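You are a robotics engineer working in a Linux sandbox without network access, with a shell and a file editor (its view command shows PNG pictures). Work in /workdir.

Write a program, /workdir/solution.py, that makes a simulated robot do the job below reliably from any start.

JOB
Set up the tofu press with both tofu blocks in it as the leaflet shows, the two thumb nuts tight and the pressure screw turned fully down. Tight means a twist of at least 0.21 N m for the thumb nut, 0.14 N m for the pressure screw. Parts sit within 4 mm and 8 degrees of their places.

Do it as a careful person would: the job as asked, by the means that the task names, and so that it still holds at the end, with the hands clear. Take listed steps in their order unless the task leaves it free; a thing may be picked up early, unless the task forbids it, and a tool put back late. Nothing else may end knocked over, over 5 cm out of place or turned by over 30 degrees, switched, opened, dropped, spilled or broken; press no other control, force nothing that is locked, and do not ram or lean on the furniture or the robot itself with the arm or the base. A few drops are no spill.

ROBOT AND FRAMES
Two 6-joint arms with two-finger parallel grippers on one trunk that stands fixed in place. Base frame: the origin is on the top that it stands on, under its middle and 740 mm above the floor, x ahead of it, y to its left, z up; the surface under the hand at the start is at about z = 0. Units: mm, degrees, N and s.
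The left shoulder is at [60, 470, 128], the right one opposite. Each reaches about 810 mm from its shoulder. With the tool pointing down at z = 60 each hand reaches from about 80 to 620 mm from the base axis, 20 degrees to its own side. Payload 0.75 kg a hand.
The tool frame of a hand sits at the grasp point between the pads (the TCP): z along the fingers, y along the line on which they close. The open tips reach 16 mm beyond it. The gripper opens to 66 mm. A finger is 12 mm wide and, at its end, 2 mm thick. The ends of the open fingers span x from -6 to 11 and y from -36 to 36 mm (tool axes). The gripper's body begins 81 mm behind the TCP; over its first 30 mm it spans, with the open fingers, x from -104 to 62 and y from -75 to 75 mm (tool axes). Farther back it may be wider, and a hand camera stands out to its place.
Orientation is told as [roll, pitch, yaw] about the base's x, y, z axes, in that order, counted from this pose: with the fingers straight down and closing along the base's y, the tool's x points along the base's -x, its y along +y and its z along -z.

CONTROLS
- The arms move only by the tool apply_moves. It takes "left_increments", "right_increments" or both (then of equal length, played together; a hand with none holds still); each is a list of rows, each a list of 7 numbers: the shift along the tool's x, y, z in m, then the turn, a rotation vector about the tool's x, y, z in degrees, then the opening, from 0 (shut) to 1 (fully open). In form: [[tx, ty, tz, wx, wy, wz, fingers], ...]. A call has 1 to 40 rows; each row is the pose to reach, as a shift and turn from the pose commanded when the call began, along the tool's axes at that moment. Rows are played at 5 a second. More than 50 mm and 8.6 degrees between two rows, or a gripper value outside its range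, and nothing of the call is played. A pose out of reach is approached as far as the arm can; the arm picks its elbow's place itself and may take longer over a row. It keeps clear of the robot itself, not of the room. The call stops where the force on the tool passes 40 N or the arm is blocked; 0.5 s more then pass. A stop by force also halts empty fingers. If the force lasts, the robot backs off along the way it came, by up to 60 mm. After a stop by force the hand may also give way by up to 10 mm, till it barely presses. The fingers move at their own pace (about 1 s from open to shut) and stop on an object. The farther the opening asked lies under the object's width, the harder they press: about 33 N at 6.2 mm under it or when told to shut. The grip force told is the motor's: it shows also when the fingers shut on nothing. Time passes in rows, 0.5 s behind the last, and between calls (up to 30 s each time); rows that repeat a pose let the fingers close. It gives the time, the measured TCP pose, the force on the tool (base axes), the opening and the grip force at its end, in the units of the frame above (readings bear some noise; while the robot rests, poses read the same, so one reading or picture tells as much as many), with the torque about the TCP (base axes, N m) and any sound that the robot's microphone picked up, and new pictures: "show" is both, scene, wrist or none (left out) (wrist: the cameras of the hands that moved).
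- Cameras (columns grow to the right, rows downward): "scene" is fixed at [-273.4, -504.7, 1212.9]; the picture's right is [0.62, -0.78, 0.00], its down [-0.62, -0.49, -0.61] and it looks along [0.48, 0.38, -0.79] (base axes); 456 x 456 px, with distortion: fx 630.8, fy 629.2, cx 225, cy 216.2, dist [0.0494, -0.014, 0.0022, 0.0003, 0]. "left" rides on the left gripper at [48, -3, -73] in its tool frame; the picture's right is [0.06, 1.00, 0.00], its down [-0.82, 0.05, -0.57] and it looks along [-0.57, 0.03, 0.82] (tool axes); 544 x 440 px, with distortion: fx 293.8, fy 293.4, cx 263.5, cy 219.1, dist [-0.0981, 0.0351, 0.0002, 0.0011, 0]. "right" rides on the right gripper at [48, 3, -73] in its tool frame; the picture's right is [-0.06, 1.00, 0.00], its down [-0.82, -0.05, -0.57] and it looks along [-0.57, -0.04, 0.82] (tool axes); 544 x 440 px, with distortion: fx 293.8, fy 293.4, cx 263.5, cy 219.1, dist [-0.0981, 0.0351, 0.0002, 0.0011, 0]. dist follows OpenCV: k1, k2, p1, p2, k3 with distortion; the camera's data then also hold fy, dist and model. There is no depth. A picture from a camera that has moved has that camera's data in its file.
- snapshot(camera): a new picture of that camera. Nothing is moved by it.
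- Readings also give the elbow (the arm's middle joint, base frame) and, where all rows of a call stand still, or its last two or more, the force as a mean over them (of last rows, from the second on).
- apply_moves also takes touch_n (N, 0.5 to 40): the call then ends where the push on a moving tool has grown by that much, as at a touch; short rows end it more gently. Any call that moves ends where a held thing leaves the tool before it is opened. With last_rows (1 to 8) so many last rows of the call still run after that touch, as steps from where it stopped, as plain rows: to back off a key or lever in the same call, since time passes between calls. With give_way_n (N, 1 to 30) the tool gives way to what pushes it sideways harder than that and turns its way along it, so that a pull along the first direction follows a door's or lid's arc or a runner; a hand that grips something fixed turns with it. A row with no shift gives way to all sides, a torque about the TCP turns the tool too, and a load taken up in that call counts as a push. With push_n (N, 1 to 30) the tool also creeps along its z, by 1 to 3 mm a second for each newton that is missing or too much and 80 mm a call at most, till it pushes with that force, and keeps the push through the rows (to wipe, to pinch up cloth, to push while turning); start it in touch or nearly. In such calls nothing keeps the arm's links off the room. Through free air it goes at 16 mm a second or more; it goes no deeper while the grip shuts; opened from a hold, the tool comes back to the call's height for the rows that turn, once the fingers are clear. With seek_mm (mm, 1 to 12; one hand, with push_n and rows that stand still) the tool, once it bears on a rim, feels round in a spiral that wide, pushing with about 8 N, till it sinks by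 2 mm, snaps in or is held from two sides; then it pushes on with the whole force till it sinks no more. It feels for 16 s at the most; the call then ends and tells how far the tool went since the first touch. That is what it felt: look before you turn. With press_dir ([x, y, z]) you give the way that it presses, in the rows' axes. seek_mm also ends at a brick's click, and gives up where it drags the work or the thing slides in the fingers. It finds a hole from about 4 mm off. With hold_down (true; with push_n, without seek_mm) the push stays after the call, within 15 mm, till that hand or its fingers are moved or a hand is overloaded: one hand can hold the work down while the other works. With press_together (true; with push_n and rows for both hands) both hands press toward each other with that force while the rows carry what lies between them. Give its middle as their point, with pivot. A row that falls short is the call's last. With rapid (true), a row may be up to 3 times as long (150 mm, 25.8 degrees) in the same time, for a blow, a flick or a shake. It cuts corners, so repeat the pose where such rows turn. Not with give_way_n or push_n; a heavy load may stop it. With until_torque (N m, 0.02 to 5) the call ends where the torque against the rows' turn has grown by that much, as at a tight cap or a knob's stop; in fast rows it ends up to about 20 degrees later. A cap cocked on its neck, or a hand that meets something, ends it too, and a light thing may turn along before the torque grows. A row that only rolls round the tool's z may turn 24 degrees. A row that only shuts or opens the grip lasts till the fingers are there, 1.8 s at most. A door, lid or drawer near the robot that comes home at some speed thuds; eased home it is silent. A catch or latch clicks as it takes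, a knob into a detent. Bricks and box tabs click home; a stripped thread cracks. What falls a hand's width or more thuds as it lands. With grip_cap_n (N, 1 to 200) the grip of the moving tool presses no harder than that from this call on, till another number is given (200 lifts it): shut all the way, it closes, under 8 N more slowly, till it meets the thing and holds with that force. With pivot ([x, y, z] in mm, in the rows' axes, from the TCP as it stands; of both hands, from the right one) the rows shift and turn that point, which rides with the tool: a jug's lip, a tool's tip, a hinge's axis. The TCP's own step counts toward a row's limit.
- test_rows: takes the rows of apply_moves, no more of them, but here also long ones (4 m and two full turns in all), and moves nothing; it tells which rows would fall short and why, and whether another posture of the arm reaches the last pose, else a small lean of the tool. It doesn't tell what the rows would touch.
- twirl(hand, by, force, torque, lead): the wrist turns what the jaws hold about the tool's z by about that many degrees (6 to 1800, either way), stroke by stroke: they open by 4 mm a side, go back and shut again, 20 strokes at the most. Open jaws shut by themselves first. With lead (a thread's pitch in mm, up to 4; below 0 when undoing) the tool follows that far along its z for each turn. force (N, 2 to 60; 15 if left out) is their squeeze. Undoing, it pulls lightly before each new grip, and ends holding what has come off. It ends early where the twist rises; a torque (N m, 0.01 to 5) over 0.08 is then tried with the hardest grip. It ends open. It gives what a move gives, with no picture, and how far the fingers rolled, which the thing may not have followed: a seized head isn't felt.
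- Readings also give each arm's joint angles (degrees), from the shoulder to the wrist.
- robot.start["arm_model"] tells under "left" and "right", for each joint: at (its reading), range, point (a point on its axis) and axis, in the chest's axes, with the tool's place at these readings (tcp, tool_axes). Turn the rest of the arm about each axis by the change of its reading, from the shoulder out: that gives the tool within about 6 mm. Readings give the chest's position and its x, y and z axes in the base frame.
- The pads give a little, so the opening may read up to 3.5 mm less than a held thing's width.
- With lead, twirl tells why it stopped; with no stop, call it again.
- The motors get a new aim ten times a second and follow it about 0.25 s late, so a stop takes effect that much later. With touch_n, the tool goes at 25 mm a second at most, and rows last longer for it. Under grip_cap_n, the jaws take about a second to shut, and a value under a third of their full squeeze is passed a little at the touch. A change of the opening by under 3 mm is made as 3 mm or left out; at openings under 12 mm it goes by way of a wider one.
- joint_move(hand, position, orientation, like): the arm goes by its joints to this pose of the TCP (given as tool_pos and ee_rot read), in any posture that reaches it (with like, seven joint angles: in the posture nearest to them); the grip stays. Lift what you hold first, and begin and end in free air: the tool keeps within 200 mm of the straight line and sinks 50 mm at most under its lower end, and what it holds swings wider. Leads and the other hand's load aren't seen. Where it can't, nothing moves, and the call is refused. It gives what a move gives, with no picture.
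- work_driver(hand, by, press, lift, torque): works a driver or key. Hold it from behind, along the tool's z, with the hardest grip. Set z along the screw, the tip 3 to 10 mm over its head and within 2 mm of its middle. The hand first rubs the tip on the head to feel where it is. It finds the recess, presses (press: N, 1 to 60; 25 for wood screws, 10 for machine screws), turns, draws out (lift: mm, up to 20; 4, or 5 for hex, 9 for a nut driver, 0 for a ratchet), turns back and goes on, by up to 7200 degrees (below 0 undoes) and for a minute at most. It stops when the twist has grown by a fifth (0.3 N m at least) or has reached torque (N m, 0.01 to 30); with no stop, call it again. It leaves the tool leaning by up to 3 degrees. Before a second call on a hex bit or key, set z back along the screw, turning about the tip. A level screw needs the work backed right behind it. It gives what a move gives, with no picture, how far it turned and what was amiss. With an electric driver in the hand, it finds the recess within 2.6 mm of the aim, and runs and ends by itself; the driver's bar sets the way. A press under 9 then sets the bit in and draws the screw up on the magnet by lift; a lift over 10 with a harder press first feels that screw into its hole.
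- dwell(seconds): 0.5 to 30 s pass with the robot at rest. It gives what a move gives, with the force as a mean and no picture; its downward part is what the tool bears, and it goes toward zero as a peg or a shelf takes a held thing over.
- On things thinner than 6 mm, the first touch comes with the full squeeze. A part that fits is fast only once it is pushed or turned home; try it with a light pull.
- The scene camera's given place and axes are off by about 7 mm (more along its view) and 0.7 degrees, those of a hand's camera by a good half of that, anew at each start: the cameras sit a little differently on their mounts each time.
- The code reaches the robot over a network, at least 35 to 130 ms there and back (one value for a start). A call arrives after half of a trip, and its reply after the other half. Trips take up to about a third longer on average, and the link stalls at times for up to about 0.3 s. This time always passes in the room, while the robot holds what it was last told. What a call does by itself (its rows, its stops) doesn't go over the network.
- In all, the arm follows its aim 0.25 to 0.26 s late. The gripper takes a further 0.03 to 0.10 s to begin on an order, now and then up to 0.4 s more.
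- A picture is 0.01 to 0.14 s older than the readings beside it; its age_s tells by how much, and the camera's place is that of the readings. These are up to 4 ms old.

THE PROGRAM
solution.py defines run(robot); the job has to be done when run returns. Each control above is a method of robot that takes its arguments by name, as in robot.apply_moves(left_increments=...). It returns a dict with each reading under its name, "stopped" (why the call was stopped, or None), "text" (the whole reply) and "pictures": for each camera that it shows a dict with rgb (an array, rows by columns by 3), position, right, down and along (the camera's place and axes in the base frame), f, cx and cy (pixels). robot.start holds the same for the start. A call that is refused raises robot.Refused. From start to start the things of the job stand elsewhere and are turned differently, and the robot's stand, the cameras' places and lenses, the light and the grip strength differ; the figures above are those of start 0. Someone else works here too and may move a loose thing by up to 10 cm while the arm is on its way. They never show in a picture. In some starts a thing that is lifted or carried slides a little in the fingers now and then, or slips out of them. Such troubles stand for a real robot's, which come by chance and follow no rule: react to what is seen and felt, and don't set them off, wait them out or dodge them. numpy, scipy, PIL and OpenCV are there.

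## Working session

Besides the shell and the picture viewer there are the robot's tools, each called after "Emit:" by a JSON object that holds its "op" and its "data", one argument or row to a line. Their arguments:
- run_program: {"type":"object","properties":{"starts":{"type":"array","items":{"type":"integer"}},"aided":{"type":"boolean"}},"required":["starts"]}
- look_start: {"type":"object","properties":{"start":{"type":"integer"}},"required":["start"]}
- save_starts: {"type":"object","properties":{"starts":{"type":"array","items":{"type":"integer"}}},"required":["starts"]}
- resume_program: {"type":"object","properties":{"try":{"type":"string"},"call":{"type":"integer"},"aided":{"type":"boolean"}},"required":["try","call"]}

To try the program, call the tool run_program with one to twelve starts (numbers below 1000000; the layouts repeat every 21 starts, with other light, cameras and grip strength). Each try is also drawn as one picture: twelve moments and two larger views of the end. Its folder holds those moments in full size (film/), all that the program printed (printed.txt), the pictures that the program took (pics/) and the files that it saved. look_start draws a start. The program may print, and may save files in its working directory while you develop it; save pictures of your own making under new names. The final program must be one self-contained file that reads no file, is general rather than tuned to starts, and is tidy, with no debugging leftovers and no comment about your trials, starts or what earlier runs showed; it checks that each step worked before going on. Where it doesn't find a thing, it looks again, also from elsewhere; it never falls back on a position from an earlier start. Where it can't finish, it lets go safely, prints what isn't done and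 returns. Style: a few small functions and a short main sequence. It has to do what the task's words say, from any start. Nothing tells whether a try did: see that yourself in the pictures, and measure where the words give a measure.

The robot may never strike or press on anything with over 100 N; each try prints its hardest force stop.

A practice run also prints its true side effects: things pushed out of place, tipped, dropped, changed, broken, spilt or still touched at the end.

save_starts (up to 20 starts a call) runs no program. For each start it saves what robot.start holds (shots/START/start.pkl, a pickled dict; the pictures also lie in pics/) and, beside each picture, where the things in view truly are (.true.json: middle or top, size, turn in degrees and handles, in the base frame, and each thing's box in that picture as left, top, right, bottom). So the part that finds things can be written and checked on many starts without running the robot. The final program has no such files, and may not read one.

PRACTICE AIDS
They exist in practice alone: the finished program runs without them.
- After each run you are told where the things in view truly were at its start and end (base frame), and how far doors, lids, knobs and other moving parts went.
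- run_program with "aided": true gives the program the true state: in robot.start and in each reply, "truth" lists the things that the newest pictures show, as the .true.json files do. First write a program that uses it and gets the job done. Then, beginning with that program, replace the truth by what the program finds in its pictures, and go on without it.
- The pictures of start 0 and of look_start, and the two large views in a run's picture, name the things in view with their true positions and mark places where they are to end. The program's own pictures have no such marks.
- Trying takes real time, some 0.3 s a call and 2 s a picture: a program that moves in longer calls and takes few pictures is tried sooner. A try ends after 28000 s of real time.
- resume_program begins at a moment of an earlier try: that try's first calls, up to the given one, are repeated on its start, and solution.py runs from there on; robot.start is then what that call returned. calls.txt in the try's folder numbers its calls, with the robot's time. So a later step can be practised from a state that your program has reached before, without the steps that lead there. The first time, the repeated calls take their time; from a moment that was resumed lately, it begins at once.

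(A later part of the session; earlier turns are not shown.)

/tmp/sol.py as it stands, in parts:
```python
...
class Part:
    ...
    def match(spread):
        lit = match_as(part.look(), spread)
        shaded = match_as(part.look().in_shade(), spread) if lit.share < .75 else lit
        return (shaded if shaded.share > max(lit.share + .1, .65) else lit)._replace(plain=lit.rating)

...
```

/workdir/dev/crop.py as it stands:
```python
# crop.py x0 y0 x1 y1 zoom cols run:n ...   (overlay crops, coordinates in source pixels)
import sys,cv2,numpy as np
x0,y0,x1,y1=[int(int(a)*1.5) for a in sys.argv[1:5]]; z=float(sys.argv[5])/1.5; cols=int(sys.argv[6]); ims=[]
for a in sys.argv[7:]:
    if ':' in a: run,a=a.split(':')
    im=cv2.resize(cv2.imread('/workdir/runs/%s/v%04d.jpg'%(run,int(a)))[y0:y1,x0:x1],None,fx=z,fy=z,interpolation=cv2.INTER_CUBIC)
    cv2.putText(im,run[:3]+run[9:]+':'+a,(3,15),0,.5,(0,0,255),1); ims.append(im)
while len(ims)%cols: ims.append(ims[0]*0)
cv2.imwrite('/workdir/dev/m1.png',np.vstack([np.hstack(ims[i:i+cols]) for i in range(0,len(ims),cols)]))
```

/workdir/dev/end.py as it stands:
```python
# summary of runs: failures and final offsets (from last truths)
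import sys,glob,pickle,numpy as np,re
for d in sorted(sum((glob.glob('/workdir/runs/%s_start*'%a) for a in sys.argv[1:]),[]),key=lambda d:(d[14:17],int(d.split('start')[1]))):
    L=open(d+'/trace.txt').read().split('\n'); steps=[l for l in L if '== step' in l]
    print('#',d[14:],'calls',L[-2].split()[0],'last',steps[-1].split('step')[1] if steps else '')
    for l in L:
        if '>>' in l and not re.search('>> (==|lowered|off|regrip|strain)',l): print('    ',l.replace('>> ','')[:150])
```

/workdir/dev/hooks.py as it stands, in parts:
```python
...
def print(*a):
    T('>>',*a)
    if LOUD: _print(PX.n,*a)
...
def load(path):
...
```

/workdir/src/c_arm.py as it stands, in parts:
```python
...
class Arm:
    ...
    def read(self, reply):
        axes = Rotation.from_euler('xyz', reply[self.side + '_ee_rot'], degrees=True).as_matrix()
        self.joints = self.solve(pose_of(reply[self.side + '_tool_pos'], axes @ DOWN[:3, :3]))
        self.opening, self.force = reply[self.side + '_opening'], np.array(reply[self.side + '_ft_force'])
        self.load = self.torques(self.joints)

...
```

Emit:
{"op": "run_program", "data": {
  "starts": [284,285,286,287,288,289,290,291,292,297,298,300],
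  "aided": true
}}

```text
start 284: the program ran to its end; ended at 2017 s after 613 calls; force stops 0; side effects: none; picture: runs/068_start284/film.png
truly, at the start (base frame, mm): tofu press base middle [341.0, -15.0, 71.0], turned -40.0 degrees; drip pan middle [262.0, 309.0, 14.0], turned -94.0 degrees; tofu mold middle [364.0, 301.0, 35.0], turned -94.0 degrees; tofu block middle [481.0, 349.0, 24.0], turned 179.0 degrees; tofu block middle [456.0, 249.0, 24.0], turned -94.0 degrees; pressing plate middle [263.0, -300.0, 19.0], turned -90.0 degrees; cross bar middle [343.0, -293.0, 12.0], turned -88.0 degrees; nylon washer middle [431.0, -230.0, 15.0], turned -90.0 degrees; nylon washer middle [431.0, -290.0, 15.0], turned -90.0 degrees; thumb nut middle [230.0, -392.0, 12.0], turned -138.0 degrees; thumb nut middle [494.0, -400.0, 12.0], turned -51.0 degrees; pressure screw middle [404.0, -358.0, 33.0], turned -124.0 degrees; beige prep tray middle [366.0, -300.0, 15.0], turned -90.0 degrees; blue prep tray middle [355.0, 292.0, 6.0], turned -94.0 degrees; tofu press leaflet middle [643.0, -32.0, 133.0], turned -89.0 degrees
truly, at the end (base frame, mm): tofu press base middle [227.0, -17.0, 71.0], turned -3.0 degrees; drip pan middle [226.0, -18.0, 32.0], turned -3.0 degrees; tofu mold middle [226.0, -17.0, 57.0], turned -2.0 degrees; tofu block middle [200.0, -16.0, 54.0], turned -3.0 degrees; tofu block middle [252.0, -16.0, 54.0], turned 178.0 degrees; pressing plate middle [227.0, -17.0, 89.0], turned -2.0 degrees; cross bar middle [228.0, 62.0, 16.0], turned 178.0 degrees; nylon washer middle [431.0, -230.0, 15.0], turned -90.0 degrees; nylon washer middle [431.0, -290.0, 15.0], turned -90.0 degrees; thumb nut middle [229.0, -392.0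, 12.0], turned -138.0 degrees; thumb nut middle [494.0, -400.0, 12.0], turned -51.0 degrees; pressure screw middle [404.0, -358.0, 33.0], turned -124.0 degrees; napkin middle [322.0, 514.0, 17.0], its own corners [[263.0, 577.0, 1.0], [244.0, 437.0, 1.0], [401.0, 448.0, 1.0], [384.0, 594.0, 1.0]], 25% lying open; blue prep tray middle [355.0, 292.0, 6.0], turned -94.0 degrees; beige prep tray middle [366.0, -300.0, 15.0], turned -90.0 degrees
last step 6 cross bar calls 613

start 285: the program ran to its end; ended at 1382 s after 932 calls; force stops 0; side effects: none; picture: runs/068_start285/film.png
truly, at the start (base frame, mm): tofu press base middle [315.0, 93.0, 71.0], turned -58.0 degrees; drip pan middle [261.0, 399.0, 14.0], turned -89.0 degrees; tofu mold middle [364.0, 401.0, 35.0], turned -89.0 degrees; tofu block middle [471.0, 412.0, 24.0], turned -53.0 degrees; tofu block middle [395.0, 306.0, 24.0], turned -87.0 degrees; pressing plate middle [259.0, -215.0, 19.0], turned -89.0 degrees; cross bar middle [329.0, -214.0, 12.0], turned -89.0 degrees; nylon washer middle [426.0, -143.0, 15.0], turned -89.0 degrees; nylon washer middle [426.0, -203.0, 15.0], turned -89.0 degrees; thumb nut middle [482.0, -166.0, 12.0], turned -27.0 degrees; thumb nut middle [484.0, -241.0, 12.0], turned -36.0 degrees; pressure screw middle [483.0, -95.0, 24.0], turned 172.0 degrees; blue prep tray middle [356.0, 391.0, 6.0], turned -89.0 degrees; beige prep tray middle [362.0, -214.0, 15.0], turned -89.0 degrees; tofu press leaflet middle [641.0, 139.0, 133.0], turned -90.0 degrees
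truly, at the end (base frame, mm): tofu press base middle [230.0, -20.0, 71.0], turned -6.0 degrees; drip pan middle [230.0, -20.0, 32.0], turned -6.0 degrees; tofu mold middle [231.0, -19.0, 57.0], turned -6.0 degrees; tofu block middle [256.0, -21.0, 54.0], turned 174.0 degrees; tofu block middle [205.0, -17.0, 54.0], turned -6.0 degrees; pressing plate middle [232.0, -19.0, 89.0], turned -6.0 degrees; cross bar middle [230.0, -19.0, 120.0], turned 174.0 degrees; nylon washer middle [322.0, -29.0, 130.0], turned -11.0 degrees; thumb nut middle [322.0, -29.0, 140.0], turned -26.0 degrees; thumb nut middle [139.0, -10.0, 140.0], turned -154.0 degrees; pressure screw middle [230.0, -19.0, 133.0], turned -61.0 degrees; blue prep tray middle [356.0, 391.0, 6.0], turned -89.0 degrees; napkin middle [322.0, 614.0, 17.0], its own corners [[263.0, 677.0, 1.0], [244.0, 537.0, 1.0], [401.0, 548.0, 1.0], [384.0, 694.0, 1.0]], 25% lying open; beige prep tray middle [362.0, -215.0, 15.0], turned -89.0 degrees
last step 11 pressure screw calls 932

start 286: the program ran to its end; ended at 1361 s after 874 calls; force stops 0; side effects: none; picture: runs/068_start286/film.png
truly, at the start (base frame, mm): tofu press base middle [251.0, -7.0, 71.0], turned 46.0 degrees; drip pan middle [200.0, 284.0, 14.0], turned -91.0 degrees; tofu mold middle [303.0, 283.0, 35.0], turned -91.0 degrees; tofu block middle [398.0, 326.0, 24.0], turned -91.0 degrees; tofu block middle [408.0, 247.0, 24.0], turned 50.0 degrees; pressing plate middle [213.0, -300.0, 19.0], turned -90.0 degrees; cross bar middle [283.0, -300.0, 12.0], turned -90.0 degrees; nylon washer middle [381.0, -230.0, 15.0], turned -90.0 degrees; nylon washer middle [381.0, -290.0, 15.0], turned -90.0 degrees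; thumb nut middle [430.0, -211.0, 12.0], turned 94.0 degrees; thumb nut middle [433.0, -383.0, 12.0], turned 66.0 degrees; pressure screw middle [113.0, -168.0, 20.0], turned 159.0 degrees; beige prep tray middle [316.0, -300.0, 15.0], turned -90.0 degrees; blue prep tray middle [295.0, 273.0, 6.0], turned -91.0 degrees; tofu press leaflet middle [586.0, 0.0, 133.0], turned -90.0 degrees
truly, at the end (base frame, mm): tofu press base middle [227.0, -24.0, 71.0], turned -4.0 degrees; drip pan middle [227.0, -25.0, 32.0], turned -4.0 degrees; tofu mold middle [227.0, -25.0, 57.0], turned -4.0 degrees; tofu block middle [251.0, -27.0, 54.0], turned 176.0 degrees; tofu block middle [200.0, -23.0, 54.0], turned -4.0 degrees; pressing plate middle [227.0, -26.0, 89.0], turned -4.0 degrees; cross bar middle [227.0, -24.0, 120.0], turned 176.0 degrees; thumb nut middle [319.0, -30.0, 140.0], turned 98.0 degrees; thumb nut middle [135.0, -18.0, 140.0], turned 117.0 degrees; pressure screw middle [227.0, -24.0, 133.0], turned 143.0 degrees; napkin middle [272.0, 514.0, 17.0], its own corners [[213.0, 577.0, 1.0], [194.0, 437.0, 1.0], [351.0, 448.0, 1.0], [334.0, 594.0, 1.0]], 25% lying open; beige prep tray middle [316.0, -300.0, 15.0], turned -90.0 degrees; blue prep tray middle [295.0, 273.0, 6.0], turned -91.0 degrees
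last step 11 pressure screw calls 874

start 287: the program ran to its end; ended at 1241 s after 856 calls; force stops 0; side effects: none; picture: runs/068_start287/film.png
truly, at the start (base frame, mm): tofu press base middle [311.0, 70.0, 71.0], turned 7.0 degrees; drip pan middle [263.0, 312.0, 14.0], turned -92.0 degrees; tofu mold middle [366.0, 309.0, 35.0], turned -92.0 degrees; tofu block middle [462.0, 350.0, 24.0], turned -92.0 degrees; tofu block middle [466.0, 226.0, 24.0], turned 82.0 degrees; pressing plate middle [255.0, -335.0, 19.0], turned -104.0 degrees; cross bar middle [325.0, -300.0, 12.0], turned -87.0 degrees; nylon washer middle [419.0, -225.0, 15.0], turned -87.0 degrees; nylon washer middle [422.0, -284.0, 15.0], turned -87.0 degrees; thumb nut middle [375.0, -302.0, 12.0], turned 105.0 degrees; thumb nut middle [475.0, -282.0, 12.0], turned -87.0 degrees; pressure screw middle [271.0, -232.0, 18.0], turned -49.0 degrees; beige prep tray middle [358.0, -298.0, 15.0], turned -87.0 degrees; blue prep tray middle [357.0, 299.0, 6.0], turned -92.0 degrees; tofu press leaflet middle [640.0, -7.0, 133.0], turned -91.0 degrees
truly, at the end (base frame, mm): tofu press base middle [228.0, -29.0, 71.0], turned -5.0 degrees; drip pan middle [227.0, -29.0, 32.0], turned -6.0 degrees; tofu mold middle [228.0, -28.0, 57.0], turned -5.0 degrees; tofu block middle [203.0, -25.0, 54.0], turned -5.0 degrees; tofu block middle [255.0, -29.0, 54.0], turned -5.0 degrees; pressing plate middle [228.0, -28.0, 89.0], turned -5.0 degrees; cross bar middle [229.0, -28.0, 120.0], turned 175.0 degrees; nylon washer middle [320.0, -38.0, 130.0], turned -4.0 degrees; nylon washer middle [136.0, -20.0, 130.0], turned -19.0 degrees; thumb nut middle [320.0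, -37.0, 140.0], turned 146.0 degrees; thumb nut middle [136.0, -20.0, 140.0], turned 28.0 degrees; pressure screw middle [229.0, -28.0, 133.0], turned -99.0 degrees; napkin middle [322.0, 514.0, 17.0], its own corners [[263.0, 577.0, 1.0], [244.0, 437.0, 1.0], [401.0, 448.0, 1.0], [384.0, 594.0, 1.0]], 25% lying open; blue prep tray middle [357.0, 299.0, 6.0], turned -92.0 degrees; beige prep tray middle [358.0, -298.0, 15.0], turned -87.0 degrees; bamboo peg middle [247.0, 775.0, 52.0], turned -90.0 degrees
last step 11 pressure screw calls 856

start 288: the program ran to its end; ended at 1209 s after 832 calls; force stops 0; side effects: none; picture: runs/068_start288/film.png
truly, at the start (base frame, mm): tofu press base middle [312.0, 59.0, 71.0], turned -17.0 degrees; drip pan middle [221.0, 310.0, 14.0], turned -90.0 degrees; tofu mold middle [337.0, 274.0, 35.0], turned 89.0 degrees; tofu block middle [419.0, 355.0, 24.0], turned -90.0 degrees; tofu block middle [419.0, 265.0, 24.0], turned -90.0 degrees; pressing plate middle [213.0, -300.0, 19.0], turned -90.0 degrees; cross bar middle [283.0, -300.0, 12.0], turned -90.0 degrees; nylon washer middle [381.0, -230.0, 15.0], turned -90.0 degrees; nylon washer middle [381.0, -290.0, 15.0], turned -90.0 degrees; thumb nut middle [445.0, -211.0, 12.0], turned -116.0 degrees; thumb nut middle [442.0, -383.0, 12.0], turned 92.0 degrees; pressure screw middle [166.0, -201.0, 24.0], turned 143.0 degrees; beige prep tray middle [316.0, -300.0, 15.0], turned -90.0 degrees; blue prep tray middle [316.0, 300.0, 6.0], turned -90.0 degrees; tofu press leaflet middle [586.0, 0.0, 133.0], turned -90.0 degrees; napkin middle [272.0, 514.0, 17.0], its own corners [[213.0, 577.0, 1.0], [194.0, 437.0, 1.0], [351.0, 448.0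, 1.0], [334.0, 594.0, 1.0]], 25% lying open
truly, at the end (base frame, mm): tofu press base middle [238.0, -13.0, 71.0], turned -3.0 degrees; drip pan middle [238.0, -14.0, 32.0], turned -3.0 degrees; tofu mold middle [239.0, -13.0, 57.0], turned 177.0 degrees; tofu block middle [213.0, -11.0, 54.0], turned -3.0 degrees; tofu block middle [264.0, -14.0, 54.0], turned 177.0 degrees; pressing plate middle [238.0, -12.0, 89.0], turned -3.0 degrees; cross bar middle [238.0, -12.0, 120.0], turned 177.0 degrees; thumb nut middle [329.0, -18.0, 140.0], turned -123.0 degrees; thumb nut middle [146.0, -8.0, 140.0], turned 143.0 degrees; pressure screw middle [238.0, -12.0, 133.0], turned -136.0 degrees; napkin middle [272.0, 514.0, 17.0], its own corners [[213.0, 577.0, 1.0], [194.0, 437.0, 1.0], [351.0, 448.0, 1.0], [334.0, 594.0, 1.0]], 25% lying open; blue prep tray middle [316.0, 300.0, 6.0], turned -90.0 degrees; beige prep tray middle [316.0, -300.0, 15.0], turned -90.0 degrees; bamboo peg middle [197.0, 775.0, 52.0], turned -90.0 degrees; chopstick cup middle [286.0, 798.0, 50.0], turned -90.0 degrees
last step 11 pressure screw calls 832

start 289: the program ran to its end; ended at 1240 s after 852 calls; force stops 0; side effects: none; picture: runs/068_start289/film.png
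truly, at the start (base frame, mm): tofu press base middle [324.0, 73.0, 71.0], turned -172.0 degrees; drip pan middle [264.0, 331.0, 14.0], turned -91.0 degrees; tofu mold middle [367.0, 330.0, 35.0], turned -91.0 degrees; tofu block middle [462.0, 373.0, 24.0], turned -91.0 degrees; tofu block middle [461.0, 283.0, 24.0], turned -91.0 degrees; pressing plate middle [263.0, -250.0, 19.0], turned -90.0 degrees; cross bar middle [333.0, -250.0, 12.0], turned -90.0 degrees; nylon washer middle [431.0, -180.0, 15.0], turned -90.0 degrees; nylon washer middle [431.0, -240.0, 15.0], turned -90.0 degrees; thumb nut middle [484.0, -180.0, 12.0], turned -90.0 degrees; thumb nut middle [236.0, -153.0, 12.0], turned -98.0 degrees; beige prep tray middle [366.0, -250.0, 15.0], turned -90.0 degrees; blue prep tray middle [358.0, 320.0, 6.0], turned -91.0 degrees; tofu press leaflet middle [642.0, 64.0, 133.0], turned -89.0 degrees
truly, at the end (base frame, mm): tofu press base middle [241.0, -20.0, 71.0], turned 173.0 degrees; drip pan middle [241.0, -21.0, 32.0], turned -7.0 degrees; tofu mold middle [241.0, -19.0, 57.0], turned -7.0 degrees; tofu block middle [266.0, -22.0, 54.0], turned 173.0 degrees; tofu block middle [215.0, -17.0, 54.0], turned -7.0 degrees; pressing plate middle [241.0, -20.0, 89.0], turned -7.0 degrees; cross bar middle [241.0, -20.0, 120.0], turned 173.0 degrees; thumb nut middle [150.0, -9.0, 140.0], turned -177.0 degrees; thumb nut middle [333.0, -30.0, 140.0], turned -103.0 degrees; pressure screw middle [241.0, -20.0, 133.0], turned -85.0 degrees; napkin middle [322.0, 564.0, 17.0], its own corners [[263.0, 627.0, 1.0], [244.0, 487.0, 1.0], [401.0, 498.0, 1.0], [384.0, 644.0, 1.0]], 25% lying open; blue prep tray middle [358.0, 320.0, 6.0], turned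 -91.0 degrees; beige prep tray middle [366.0, -250.0, 15.0], turned -90.0 degrees
last step 11 pressure screw calls 852

start 290: the program ran to its end; ended at 1290 s after 865 calls; force stops 0; side effects: none; picture: runs/068_start290/film.png
truly, at the start (base frame, mm): tofu press base middle [349.0, 15.0, 71.0], turned -136.0 degrees; drip pan middle [252.0, 301.0, 14.0], turned -88.0 degrees; tofu mold middle [355.0, 305.0, 35.0], turned -88.0 degrees; tofu block middle [452.0, 315.0, 24.0], turned 168.0 degrees; tofu block middle [446.0, 227.0, 24.0], turned -28.0 degrees; pressing plate middle [261.0, -291.0, 19.0], turned -92.0 degrees; cross bar middle [331.0, -293.0, 12.0], turned -92.0 degrees; nylon washer middle [432.0, -227.0, 15.0], turned -92.0 degrees; nylon washer middle [429.0, -286.0, 15.0], turned -92.0 degrees; thumb nut middle [490.0, -206.0, 12.0], turned -11.0 degrees; thumb nut middle [482.0, -288.0, 12.0], turned -92.0 degrees; pressure screw middle [495.0, -349.0, 24.0], turned -20.0 degrees; beige prep tray middle [364.0, -294.0, 15.0], turned -92.0 degrees; blue prep tray middle [348.0, 295.0, 6.0], turned -88.0 degrees; tofu press leaflet middle [636.0, 0.0, 133.0], turned -90.0 degrees
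truly, at the end (base frame, mm): tofu press base middle [240.0, -31.0, 71.0], turned 176.0 degrees; drip pan middle [241.0, -30.0, 32.0], turned -3.0 degrees; tofu mold middle [241.0, -30.0, 57.0], turned -4.0 degrees; tofu block middle [215.0, -28.0, 54.0], turned 177.0 degrees; tofu block middle [266.0, -32.0, 54.0], turned 176.0 degrees; pressing plate middle [242.0, -29.0, 89.0], turned -4.0 degrees; cross bar middle [241.0, -31.0, 120.0], turned 177.0 degrees; nylon washer middle [149.0, -26.0, 130.0], turned -10.0 degrees; nylon washer middle [332.0, -37.0, 130.0], turned -8.0 degrees; thumb nut middle [332.0, -37.0, 140.0], turned -29.0 degrees; thumb nut middle [149.0, -26.0, 140.0], turned 30.0 degrees; pressure screw middle [241.0, -31.0, 133.0], turned -70.0 degrees; napkin middle [322.0, 514.0, 17.0], its own corners [[263.0, 577.0, 1.0], [244.0, 437.0, 1.0], [401.0, 448.0, 1.0], [384.0, 594.0, 1.0]], 25% lying open; blue prep tray middle [348.0, 295.0, 6.0], turned -88.0 degrees; beige prep tray middle [364.0, -294.0, 15.0], turned -92.0 degrees; bamboo peg middle [247.0, 775.0, 52.0], turned -90.0 degrees
last step 11 pressure screw calls 865

start 291: the program ran to its end; ended at 1295 s after 871 calls; force stops 0; side effects: none; picture: runs/068_start291/film.png
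truly, at the start (base frame, mm): tofu press base middle [295.0, 59.0, 71.0], turned 158.0 degrees; drip pan middle [247.0, 314.0, 14.0], turned -90.0 degrees; tofu mold middle [350.0, 314.0, 35.0], turned -90.0 degrees; tofu block middle [448.0, 309.0, 24.0], turned 80.0 degrees; tofu block middle [440.0, 234.0, 24.0], turned -87.0 degrees; pressing plate middle [258.0, -300.0, 19.0], turned -92.0 degrees; cross bar middle [328.0, -303.0, 12.0], turned -92.0 degrees; nylon washer middle [428.0, -237.0, 15.0], turned -92.0 degrees; nylon washer middle [426.0, -296.0, 15.0], turned -92.0 degrees; thumb nut middle [379.0, -206.0, 12.0], turned -17.0 degrees; thumb nut middle [495.0, -395.0, 12.0], turned -29.0 degrees; pressure screw middle [473.0, -316.0, 24.0], turned -122.0 degrees; beige prep tray middle [361.0, -304.0, 15.0], turned -92.0 degrees; blue prep tray middle [342.0, 304.0, 6.0], turned -90.0 degrees; tofu press leaflet middle [642.0, 17.0, 133.0], turned -89.0 degrees
truly, at the end (base frame, mm): tofu press base middle [235.0, -28.0, 71.0], turned 173.0 degrees; drip pan middle [235.0, -29.0, 32.0], turned -7.0 degrees; tofu mold middle [235.0, -28.0, 57.0], turned -7.0 degrees; tofu block middle [262.0, -31.0, 54.0], turned -7.0 degrees; tofu block middle [210.0, -25.0, 54.0], turned -7.0 degrees; pressing plate middle [235.0, -28.0, 89.0], turned -7.0 degrees; cross bar middle [235.0, -27.0, 120.0], turned 173.0 degrees; nylon washer middle [326.0, -39.0, 130.0], turned -13.0 degrees; nylon washer middle [144.0, -17.0, 130.0], turned -26.0 degrees; thumb nut middle [326.0, -39.0, 140.0], turned 25.0 degrees; thumb nut middle [144.0, -17.0, 140.0], turned 25.0 degrees; pressure screw middle [235.0, -27.0, 133.0], turned -122.0 degrees; napkin middle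 [322.0, 514.0, 17.0], its own corners [[263.0, 577.0, 1.0], [244.0, 437.0, 1.0], [401.0, 448.0, 1.0], [384.0, 594.0, 1.0]], 25% lying open; blue prep tray middle [342.0, 304.0, 6.0], turned -90.0 degrees; beige prep tray middle [361.0, -304.0, 15.0], turned -92.0 degrees; bamboo peg middle [247.0, 775.0, 52.0], turned -90.0 degrees
last step 11 pressure screw calls 871

start 292: the program ran to its end; ended at 1312 s after 887 calls; force stops 0; side effects: none; picture: runs/068_start292/film.png
truly, at the start (base frame, mm): tofu press base middle [334.0, -3.0, 71.0], turned -89.0 degrees; drip pan middle [249.0, 301.0, 14.0], turned -91.0 degrees; tofu mold middle [352.0, 299.0, 35.0], turned -91.0 degrees; tofu block middle [466.0, 351.0, 24.0], turned 163.0 degrees; tofu block middle [446.0, 238.0, 24.0], turned -88.0 degrees; pressing plate middle [253.0, -247.0, 19.0], turned -82.0 degrees; cross bar middle [335.0, -300.0, 12.0], turned -90.0 degrees; nylon washer middle [433.0, -230.0, 15.0], turned -90.0 degrees; nylon washer middle [433.0, -290.0, 15.0], turned -90.0 degrees; thumb nut middle [486.0, -230.0, 12.0], turned -90.0 degrees; thumb nut middle [389.0, -265.0, 12.0], turned 68.0 degrees; pressure screw middle [283.0, -367.0, 24.0], turned 89.0 degrees; beige prep tray middle [368.0, -300.0, 15.0], turned -90.0 degrees; blue prep tray middle [344.0, 289.0, 6.0], turned -91.0 degrees; tofu press leaflet middle [644.0, 30.0, 133.0], turned -88.0 degrees
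truly, at the end (base frame, mm): tofu press base middle [249.0, -21.0, 71.0], turned -8.0 degrees; drip pan middle [249.0, -22.0, 32.0], turned -8.0 degrees; tofu mold middle [250.0, -21.0, 57.0], turned -8.0 degrees; tofu block middle [277.0, -24.0, 54.0], turned -8.0 degrees; tofu block middle [225.0, -18.0, 54.0], turned -8.0 degrees; pressing plate middle [249.0, -22.0, 89.0], turned -8.0 degrees; cross bar middle [248.0, -21.0, 120.0], turned 172.0 degrees; thumb nut middle [158.0, -9.0, 140.0], turned -126.0 degrees; thumb nut middle [340.0, -34.0, 140.0], turned 114.0 degrees; pressure screw middle [248.0, -21.0, 133.0], turned -136.0 degrees; napkin middle [322.0, 514.0, 17.0], its own corners [[263.0, 577.0, 1.0], [244.0, 437.0, 1.0], [401.0, 448.0, 1.0], [384.0, 594.0, 1.0]], 25% lying open; blue prep tray middle [344.0, 289.0, 6.0], turned -91.0 degrees; beige prep tray middle [369.0, -302.0, 15.0], turned -90.0 degrees; bamboo peg middle [247.0, 775.0, 52.0], turned -90.0 degrees; bamboo peg middle [203.0, 775.0, 52.0], turned -90.0 degrees; bamboo peg middle [159.0, 775.0, 52.0], turned -90.0 degrees
last step 11 pressure screw calls 887

start 297: the program ran to its end; ended at 1303 s after 869 calls; force stops 0; side effects: none; picture: runs/068_start297/film.png
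truly, at the start (base frame, mm): tofu press base middle [328.0, 19.0, 71.0], turned 115.0 degrees; drip pan middle [268.0, 310.0, 14.0], turned 89.0 degrees; tofu mold middle [374.0, 310.0, 35.0], turned -90.0 degrees; tofu block middle [469.0, 355.0, 24.0], turned -90.0 degrees; tofu block middle [438.0, 216.0, 24.0], turned -90.0 degrees; pressing plate middle [258.0, -286.0, 19.0], turned -93.0 degrees; cross bar middle [327.0, -290.0, 12.0], turned -93.0 degrees; nylon washer middle [429.0, -225.0, 15.0], turned -93.0 degrees; nylon washer middle [426.0, -285.0, 15.0], turned -93.0 degrees; thumb nut middle [497.0, -213.0, 12.0], turned 131.0 degrees; thumb nut middle [483.0, -382.0, 12.0], turned -6.0 degrees; pressure screw middle [517.0, -275.0, 20.0], turned -176.0 degrees; blue prep tray middle [366.0, 300.0, 6.0], turned -90.0 degrees; beige prep tray middle [360.0, -291.0, 15.0], turned -93.0 degrees; tofu press leaflet middle [648.0, -23.0, 133.0], turned -90.0 degrees; napkin middle [322.0, 514.0, 17.0], its own corners [[263.0, 577.0, 1.0], [244.0, 437.0, 1.0], [401.0, 448.0, 1.0], [384.0, 594.0, 1.0]], 25% lying open
truly, at the end (base frame, mm): tofu press base middle [245.0, -26.0, 71.0], turned 168.0 degrees; drip pan middle [245.0, -26.0, 32.0], turned 168.0 degrees; tofu mold middle [245.0, -26.0, 57.0], turned -12.0 degrees; tofu block middle [220.0, -21.0, 54.0], turned -12.0 degrees; tofu block middle [271.0, -31.0, 54.0], turned 168.0 degrees; pressing plate middle [245.0, -26.0, 89.0], turned -11.0 degrees; cross bar middle [246.0, -26.0, 120.0], turned 168.0 degrees; thumb nut middle [335.0, -46.0, 140.0], turned 113.0 degrees; thumb nut middle [155.0, -7.0, 140.0], turned 50.0 degrees; pressure screw middle [246.0, -26.0, 133.0], turned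 97.0 degrees; napkin middle [322.0, 514.0, 17.0], its own corners [[263.0, 577.0, 1.0], [244.0, 437.0, 1.0], [401.0, 448.0, 1.0], [384.0, 594.0, 1.0]], 25% lying open; blue prep tray middle [366.0, 300.0, 6.0], turned -90.0 degrees; beige prep tray middle [362.0, -292.0, 15.0], turned -93.0 degrees; bamboo peg middle [247.0, 775.0, 52.0], turned -90.0 degrees; bamboo peg middle [203.0, 775.0, 52.0], turned -90.0 degrees; bamboo peg middle [159.0, 775.0, 52.0], turned -90.0 degrees
last step 11 pressure screw calls 869

start 298: the program ran to its end; ended at 1324 s after 871 calls; force stops 0; side effects: none; picture: runs/068_start298/film.png
truly, at the start (base frame, mm): tofu press base middle [324.0, 9.0, 71.0], turned -61.0 degrees; drip pan middle [221.0, 310.0, 14.0], turned -90.0 degrees; tofu mold middle [324.0, 310.0, 35.0], turned -90.0 degrees; tofu block middle [419.0, 355.0, 24.0], turned -90.0 degrees; tofu block middle [418.0, 226.0, 24.0], turned -29.0 degrees; pressing plate middle [213.0, -300.0, 19.0], turned -90.0 degrees; cross bar middle [283.0, -300.0, 12.0], turned -90.0 degrees; nylon washer middle [381.0, -230.0, 15.0], turned -90.0 degrees; nylon washer middle [381.0, -290.0, 15.0], turned -90.0 degrees; thumb nut middle [341.0, -397.0, 12.0], turned 34.0 degrees; thumb nut middle [433.0, -253.0, 12.0], turned -44.0 degrees; pressure screw middle [437.0, -358.0, 24.0], turned 73.0 degrees; beige prep tray middle [316.0, -300.0, 15.0], turned -90.0 degrees; tofu press leaflet middle [587.0, 45.0, 133.0], turned -90.0 degrees; blue prep tray middle [316.0, 300.0, 6.0], turned -90.0 degrees
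truly, at the end (base frame, mm): tofu press base middle [228.0, -27.0, 71.0], turned -6.0 degrees; drip pan middle [228.0, -28.0, 32.0], turned -7.0 degrees; tofu mold middle [229.0, -28.0, 57.0], turned -6.0 degrees; tofu block middle [255.0, -29.0, 54.0], turned 174.0 degrees; tofu block middle [203.0, -24.0, 54.0], turned -6.0 degrees; pressing plate middle [229.0, -27.0, 89.0], turned -6.0 degrees; cross bar middle [229.0, -27.0, 120.0], turned 174.0 degrees; thumb nut middle [320.0, -37.0, 140.0], turned 108.0 degrees; thumb nut middle [137.0, -18.0, 140.0], turned 26.0 degrees; pressure screw middle [229.0, -27.0, 133.0], turned -103.0 degrees; napkin middle [272.0, 514.0, 17.0], its own corners [[213.0, 577.0, 1.0], [194.0, 437.0, 1.0], [351.0, 448.0, 1.0], [334.0, 594.0, 1.0]], 25% lying open; blue prep tray middle [316.0, 300.0, 6.0], turned -90.0 degrees; beige prep tray middle [316.0, -300.0, 15.0], turned -90.0 degrees
last step 11 pressure screw calls 871

start 300: the program ran to its end; ended at 1290 s after 817 calls; force stops 0; side effects: none; picture: runs/068_start300/film.png
truly, at the start (base frame, mm): tofu press base middle [330.0, -4.0, 71.0], turned -20.0 degrees; drip pan middle [271.0, 360.0, 14.0], turned -90.0 degrees; tofu mold middle [374.0, 360.0, 35.0], turned -90.0 degrees; tofu block middle [455.0, 370.0, 24.0], turned 9.0 degrees; tofu block middle [476.0, 277.0, 24.0], turned -105.0 degrees; pressing plate middle [258.0, -254.0, 19.0], turned -88.0 degrees; cross bar middle [328.0, -251.0, 12.0], turned -88.0 degrees; nylon washer middle [422.0, -177.0, 15.0], turned -88.0 degrees; nylon washer middle [425.0, -237.0, 15.0], turned -88.0 degrees; thumb nut middle [475.0, -175.0, 12.0], turned -88.0 degrees; thumb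 nut middle [469.0, -254.0, 12.0], turned 92.0 degrees; pressure screw middle [563.0, -227.0, 14.0], turned 137.0 degrees; beige prep tray middle [361.0, -250.0, 15.0], turned -88.0 degrees; blue prep tray middle [366.0, 350.0, 6.0], turned -90.0 degrees; tofu press leaflet middle [636.0, 62.0, 133.0], turned -90.0 degrees
truly, at the end (base frame, mm): tofu press base middle [240.0, -19.0, 71.0], turned -8.0 degrees; drip pan middle [240.0, -19.0, 32.0], turned -7.0 degrees; tofu mold middle [241.0, -19.0, 57.0], turned -8.0 degrees; tofu block middle [266.0, -22.0, 54.0], turned -8.0 degrees; tofu block middle [215.0, -17.0, 54.0], turned -8.0 degrees; pressing plate middle [242.0, -19.0, 89.0], turned -8.0 degrees; cross bar middle [240.0, -19.0, 120.0], turned 172.0 degrees; nylon washer middle [150.0, -6.0, 130.0], turned -21.0 degrees; nylon washer middle [331.0, -32.0, 130.0], turned -9.0 degrees; thumb nut middle [149.0, -6.0, 140.0], turned -178.0 degrees; thumb nut middle [332.0, -31.0, 140.0], turned 63.0 degrees; pressure screw middle [240.0, -19.0, 133.0], turned 141.0 degrees; blue prep tray middle [366.0, 350.0, 6.0], turned -90.0 degrees; napkin middle [322.0, 564.0, 17.0], its own corners [[263.0, 627.0, 1.0], [244.0, 487.0, 1.0], [401.0, 498.0, 1.0], [384.0, 644.0, 1.0]], 25% lying open; beige prep tray middle [361.0, -250.0, 15.0], turned -88.0 degrees; bamboo peg middle [247.0, 825.0, 52.0], turned -90.0 degrees
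last step 11 pressure screw calls 817
```

```bash
cd /workdir; cp -r src dev/src_v11; python3 dev/end.py 068 | grep -v "has borne" | cut -c1-150 | uniq -f1 | head -50; awk '$1>235 && $1<345' runs/068_start284/trace.txt | grep -E ">>|obs cross|search BAR" | cut -c1-170 | head -40
```

```text
# 068_start284 calls 613 last  6 cross bar
     274 cross bar: the right arm was stopped: stopped in row 26 (right hand): the held thing left the tool; the commanded pose is now the measured on
     353 cross bar: the cross bar is nowhere to be seen
     579 cross bar: the right arm has no way to reach there
# 068_start285 calls 932 last  11 pressure screw
     65 drip pan: the left arm was stopped: stopped in row 5 (left hand): the held thing left the tool; the commanded pose is now the measured one
     93 drip pan: the left arm was stopped: stopped in row 6 (left hand): the held thing left the tool; the commanded pose is now the measured one
     117 drip pan: the fingers shut to 3 mm on the drip pan
# 068_start286 calls 874 last  11 pressure screw
# 068_start287 calls 856 last  11 pressure screw
     141 first tofu block: the left arm was stopped: stopped in row 6 (left hand): the held thing left the tool; the commanded pose is now the measure
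# 068_start288 calls 832 last  11 pressure screw
# 068_start289 calls 852 last  11 pressure screw
     369 first nut: the thumb nut is no longer there
# 068_start290 calls 865 last  11 pressure screw
# 068_start291 calls 871 last  11 pressure screw
# 068_start292 calls 887 last  11 pressure screw
     38 base: the left arm was stopped: stopped in row 3 (left hand): the held thing left the tool; the commanded pose is now the measured one
     46 base: the base is not where it was
# 068_start297 calls 869 last  11 pressure screw
     665 pressure screw: the right arm was stopped: stopped in row 6 (right hand): the held thing left the tool; the commanded pose is now the measure
# 068_start298 calls 871 last  11 pressure screw
     58 drip pan: the drip pan is no longer there
# 068_start300 calls 817 last  11 pressure screw
239 >> lowered pressing plate 20 [ 0.6 -0.2 20.9] [-0.7 -0.5  0.1]
244 >> lowered pressing plate 8 [ 0.4 -0.1  5.9] [-0.3 -0.6  0.1]
251 >> lowered pressing plate 0.0 [-0.  -0.6 -1.2] [ 0.3  0.2 -0.1]
257 >> off pressing plate [-0.2  0.6  0.1  0.  -0.   0.1]
257 >> == step 6 cross bar
260    obs cross bar 0.8135790900532237 r0.81 s0.98/150 shift [ 0.1  0.1  0.3 -0.   0.1 -0.1] at [ 350.9 -292.5    4.6]
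262    obs cross bar 0.7855626053709985 r0.79 s1.00/149 shift [-0.1  0.   0.1 -0.   0.1 -0. ] at [ 350.7 -292.6    3.3]
272    obs cross bar 0.7400373873446279 r0.74 s0.96/138 shift [-0.3 -0.1 -0.1 -0.1  0.3 -0.1] at [ 351.2 -294.4   43.5]
274 >> cross bar: the right arm was stopped: stopped in row 26 (right hand): the held thing left the tool; the commanded pose is now the measured one
285    obs cross bar 0 r0.30 r0.39 r0.44 r0.40 shift [0. 0. 0. 0. 0. 0.] at [234.9 -16.1 112.6]
287    obs cross bar 0 r0.32 r0.37 r0.37 r0.40 shift [0. 0. 0. 0. 0. 0.] at [234.9 -16.1 112.6]
289    search BAR 0.58 [233.4  72.5   9.9]
291    search BAR 0.46 [ 563.4 -130.8    1.9]
293    search BAR 0.45 [595.4 -98.7   3.6]
295    search BAR 0.41 [ 482.9 -308.6    4.9]
297    search BAR 0.49 [ 597.2 -142.3    4.5]
299    search BAR 0.49 [ 634.9 -187.3   -0.1]
301    search BAR 0.36 [112.2  -7.9   5.4]
303    search BAR 0.52 [231.1  77.2   5.6]
305    search BAR 0.54 [242.   63.8   1.5]
307    search BAR 0.49 [237.1  73.6   8.3]
309    search BAR 0.52 [226.5  77.6   1.3]
311    search BAR 0.48 [181.7 -89.    9.4]
313    search BAR 0.58 [ 659.3 -193.4    1.1]
315    search BAR 0.37 [100.   -3.7   4.1]
317    search BAR 0.46 [ 351.1 -436.2    2.3]
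319    search BAR 0.48 [ 610.7 -227.     8.8]
321    search BAR 0.39 [-57.1 -90.5   5.2]
323    search BAR 0.49 [172.4  60.7   0.4]
325    search BAR 0.51 [234.2  74.3   6. ]
327    search BAR 0.44 [231.4  61.3   2.4]
329    search BAR 0.54 [201.9  72.4   6.2]
331    search BAR 0.38 [ 435.9 -288.9    3.3]
333    search BAR 0.47 [ 538.  -297.3    2.3]
335    search BAR 0.41 [ 328.8 -394.     3. ]
337    search BAR 0.47 [ 348.2 -428.9    6.4]
339    search BAR 0.5 [ 593.4 -112.6    8.4]
341    search BAR 0.49 [ 326.  -396.3    7.5]
343    search BAR 0.48 [189.4  72.4   4.3]
```

```bash
cd /workdir && cat > dev/drops.py <<'E'
import glob,re,pickle,numpy as np,sys
N={'drip pan':'drip pan','mold':'tofu mold','tofu block':'tofu block','pressing plate':'pressing plate','cross bar':'cross bar','washer':'nylon washer','nut':'thumb nut','pressure screw':'pressure screw'}
runs=0
for f in sorted(glob.glob('runs/0[4-9]*/trace.txt')):
    L=open(f).read().split('\n'); runs+=1
    for i,l in enumerate(L):
        m=re.match(r'(\d+) >> (?:first |second )?([a-z ]+): .*row (\d+).*left the tool',l)
        if not m or m.group(2) not in N: continue
        n=int(m.group(1)); pos=np.array(L[i-1].split('[')[1].split(']')[0].split(),float)
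        out=None
        for g in sorted(glob.glob(f[:-9]+'l*.pkl')):
            k=int(g[-8:-4])
            if k<=n: continue
            if k>n+30: break
            T=[t for t in pickle.load(open(g,'rb'))['truth'] if t['name']==N[m.group(2)]]
            if T and k>n+8: out=[(t['centre'],t.get('tilt')) for t in T]; break
        print(f[5:-10],n,m.group(2),'row',m.group(3),pos.round(),out)
print(runs)
E
python3 dev/drops.py | cut -c1-170
```

```text
043_start10 160 tofu block row 15 [342. 171. 144.] [([382.0, 226.0, 24.0], 0), ([437.0, 260.0, 24.0], 0)]
043_start13 643 nut row 1 [130. -20. 154.] None
043_start13 673 nut row 1 [155.   0. 156.] None
043_start13 696 nut row 1 [153.  -4. 155.] None
043_start13 727 nut row 1 [149.  -8. 155.] [([312.0, -19.0, 140.0], 0), ([128.0, -18.0, 140.0], 0)]
043_start2 184 tofu block row 16 [329.  90. 155.] [([217.0, -10.0, 54.0], 0), ([340.0, 144.0, 20.0], 0)]
043_start2 529 nut row 1 [338. -23. 151.] None
043_start4 761 nut row 1 [129. -15. 150.] None
043_start6 163 tofu block row 6 [458. 366.  86.] [([451.0, 382.0, 24.0], 0), ([209.0, -6.0, 54.0], 0)]
043_start7 420 nut row 6 [337.  -3. 174.] None
043_start8 651 nut row 1 [149. -19. 152.] [([142.0, -2.0, 140.0], 0)]
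045_start14 384 nut row 5 [ 376. -299.   68.] [([374.0, -304.0, 12.0], 0), ([475.0, -282.0, 12.0], 0)]
045_start42 250 pressing plate row 5 [ 267. -240.  110.] [([264.0, -252.0, 19.0], 0)]
045_start94 142 tofu block row 6 [441. 321. 115.] [([456.0, 340.0, 24.0], 0), ([437.0, 259.0, 24.0], 0)]
046_start101 184 tofu block row 6 [445. 231.  91.] [([212.0, -23.0, 54.0], 0), ([447.0, 233.0, 24.0], 0)]
048_start114 196 tofu block row 14 [313. 113. 148.] [([345.0, 186.0, 24.0], 0), ([210.0, -14.0, 54.0], 0)]
048_start114 417 nut row 6 [ 479. -259.   63.] [([477.0, -257.0, 12.0], 0), ([488.0, -366.0, 12.0], 0)]
048_start116 106 mold row 10 [297. 193. 119.] [([304.0, 234.0, 39.0], 4)]
051_start127 140 tofu block row 5 [458. 341.  88.] [([355.0, 303.0, 24.0], 0), ([453.0, 342.0, 24.0], 0)]
051_start127 591 nut row 5 [ 274. -238.   68.] [([325.0, -20.0, 140.0], 0), ([276.0, -246.0, 12.0], 0)]
051_start130 142 tofu block row 1 [419. 355.  93.] [([412.0, 356.0, 24.0], 0), ([418.0, 226.0, 24.0], 0)]
051_start133 428 nut row 15 [ 431. -233.  151.] [([442.0, -265.0, 12.0], 0), ([279.0, -209.0, 12.0], 0)]
051_start137 204 tofu block row 5 [479. 351.  87.] [([480.0, 356.0, 24.0], 0), ([204.0, -13.0, 54.0], 0)]
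052_start138 143 tofu block row 6 [398. 310.  88.] [([471.0, 412.0, 24.0], 0), ([405.0, 307.0, 24.0], 0)]
052_start149 156 tofu block row 2 [218. -13. 156.] [([216.0, -13.0, 54.0], 0), ([450.0, 283.0, 24.0], 0)]
052_start150 392 nut row 6 [ 498. -214.   64.] [([497.0, -214.0, 12.0], 0), ([483.0, -382.0, 12.0], 0)]
052_start150 695 nut row 25 [137.  -7. 147.] [([333.0, -41.0, 140.0], 0), ([153.0, -1.0, 140.0], 0)]
052_start153 172 tofu block row 6 [457. 365.  91.] [([455.0, 375.0, 24.0], 0), ([215.0, -8.0, 54.0], 0)]
054_start176 365 nut row 5 [ 476. -239.   65.] [([473.0, -242.0, 12.0], 0), ([463.0, -398.0, 12.0], 0)]
054_start199 270 cross bar row 5 [ 325. -299.   68.] [([325.0, -299.0, 12.0], 0)]
054_start199 546 nut row 5 [ 472. -285.  110.] [([479.0, -289.0, 12.0], 0), ([340.0, -36.0, 140.0], 0)]
057_start202 193 tofu block row 5 [411. 251.  89.] [([212.0, -14.0, 54.0], 0), ([402.0, 251.0, 24.0], 0)]
062_start237 115 tofu block row 6 [477. 273.  86.] [([455.0, 370.0, 24.0], 0), ([480.0, 276.0, 24.0], 0)]
062_start242 204 tofu block row 5 [478. 352.  86.] [([480.0, 352.0, 24.0], 0), ([204.0, -18.0, 54.0], 0)]
062_start244 188 tofu block row 5 [412. 252.  90.] [([202.0, -20.0, 54.0], 0), ([403.0, 251.0, 24.0], 0)]
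062_start244 212 tofu block row 5 [406. 256.  88.] [([202.0, -20.0, 54.0], 0), ([403.0, 252.0, 24.0], 0)]
062_start244 236 tofu block row 5 [405. 256.  88.] [([202.0, -20.0, 54.0], 0), ([397.0, 254.0, 24.0], 0)]
063_start137 214 tofu block row 11 [427. 263. 126.] [([463.0, 311.0, 24.0], 0), ([196.0, -16.0, 54.0], 0)]
064_start251 745 pressure screw row 5 [ 393. -406.  112.] [([381.0, -395.0, 36.0], 168)]
064_start251 949 pressure screw row 5 [ 383. -395.  128.] [([381.0, -398.0, 33.0], 180)]
064_start257 657 nut row 25 [114. -17. 151.] [([140.0, -12.0, 140.0], 0), ([321.0, -42.0, 140.0], 0)]
065_start271 829 pressure screw row 6 [ 285. -388.  116.] [([296.0, -546.0, 14.0], 70)]
066_start274 771 pressure screw row 10 [ 302. -163.  167.] [([359.0, -125.0, 24.0], 90)]
066_start279 633 nut row 25 [129. -14. 148.] [([148.0, -7.0, 140.0], 0), ([331.0, -29.0, 140.0], 0)]
068_start284 274 cross bar row 26 [230. -20. 203.] [([228.0, 62.0, 16.0], 90)]
068_start285 65 drip pan row 5 [227. 383.  72.] [([258.0, 399.0, 14.0], 0)]
068_start285 93 drip pan row 6 [224. 372. 108.] [([235.0, 377.0, 19.0], 6)]
068_start287 141 tofu block row 6 [461. 352.  89.] [([470.0, 352.0, 24.0], 0), ([466.0, 226.0, 24.0], 0)]
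068_start297 665 pressure screw row 6 [ 499. -278.   51.] [([568.0, -273.0, 29.0], 180)]
172
```

```bash
cd /workdir && python3 dev/crop.py 0 0 544 440 0.75 4 068_start284:272 285 287 289 303 305 307 309
```

```text
(no output)
```

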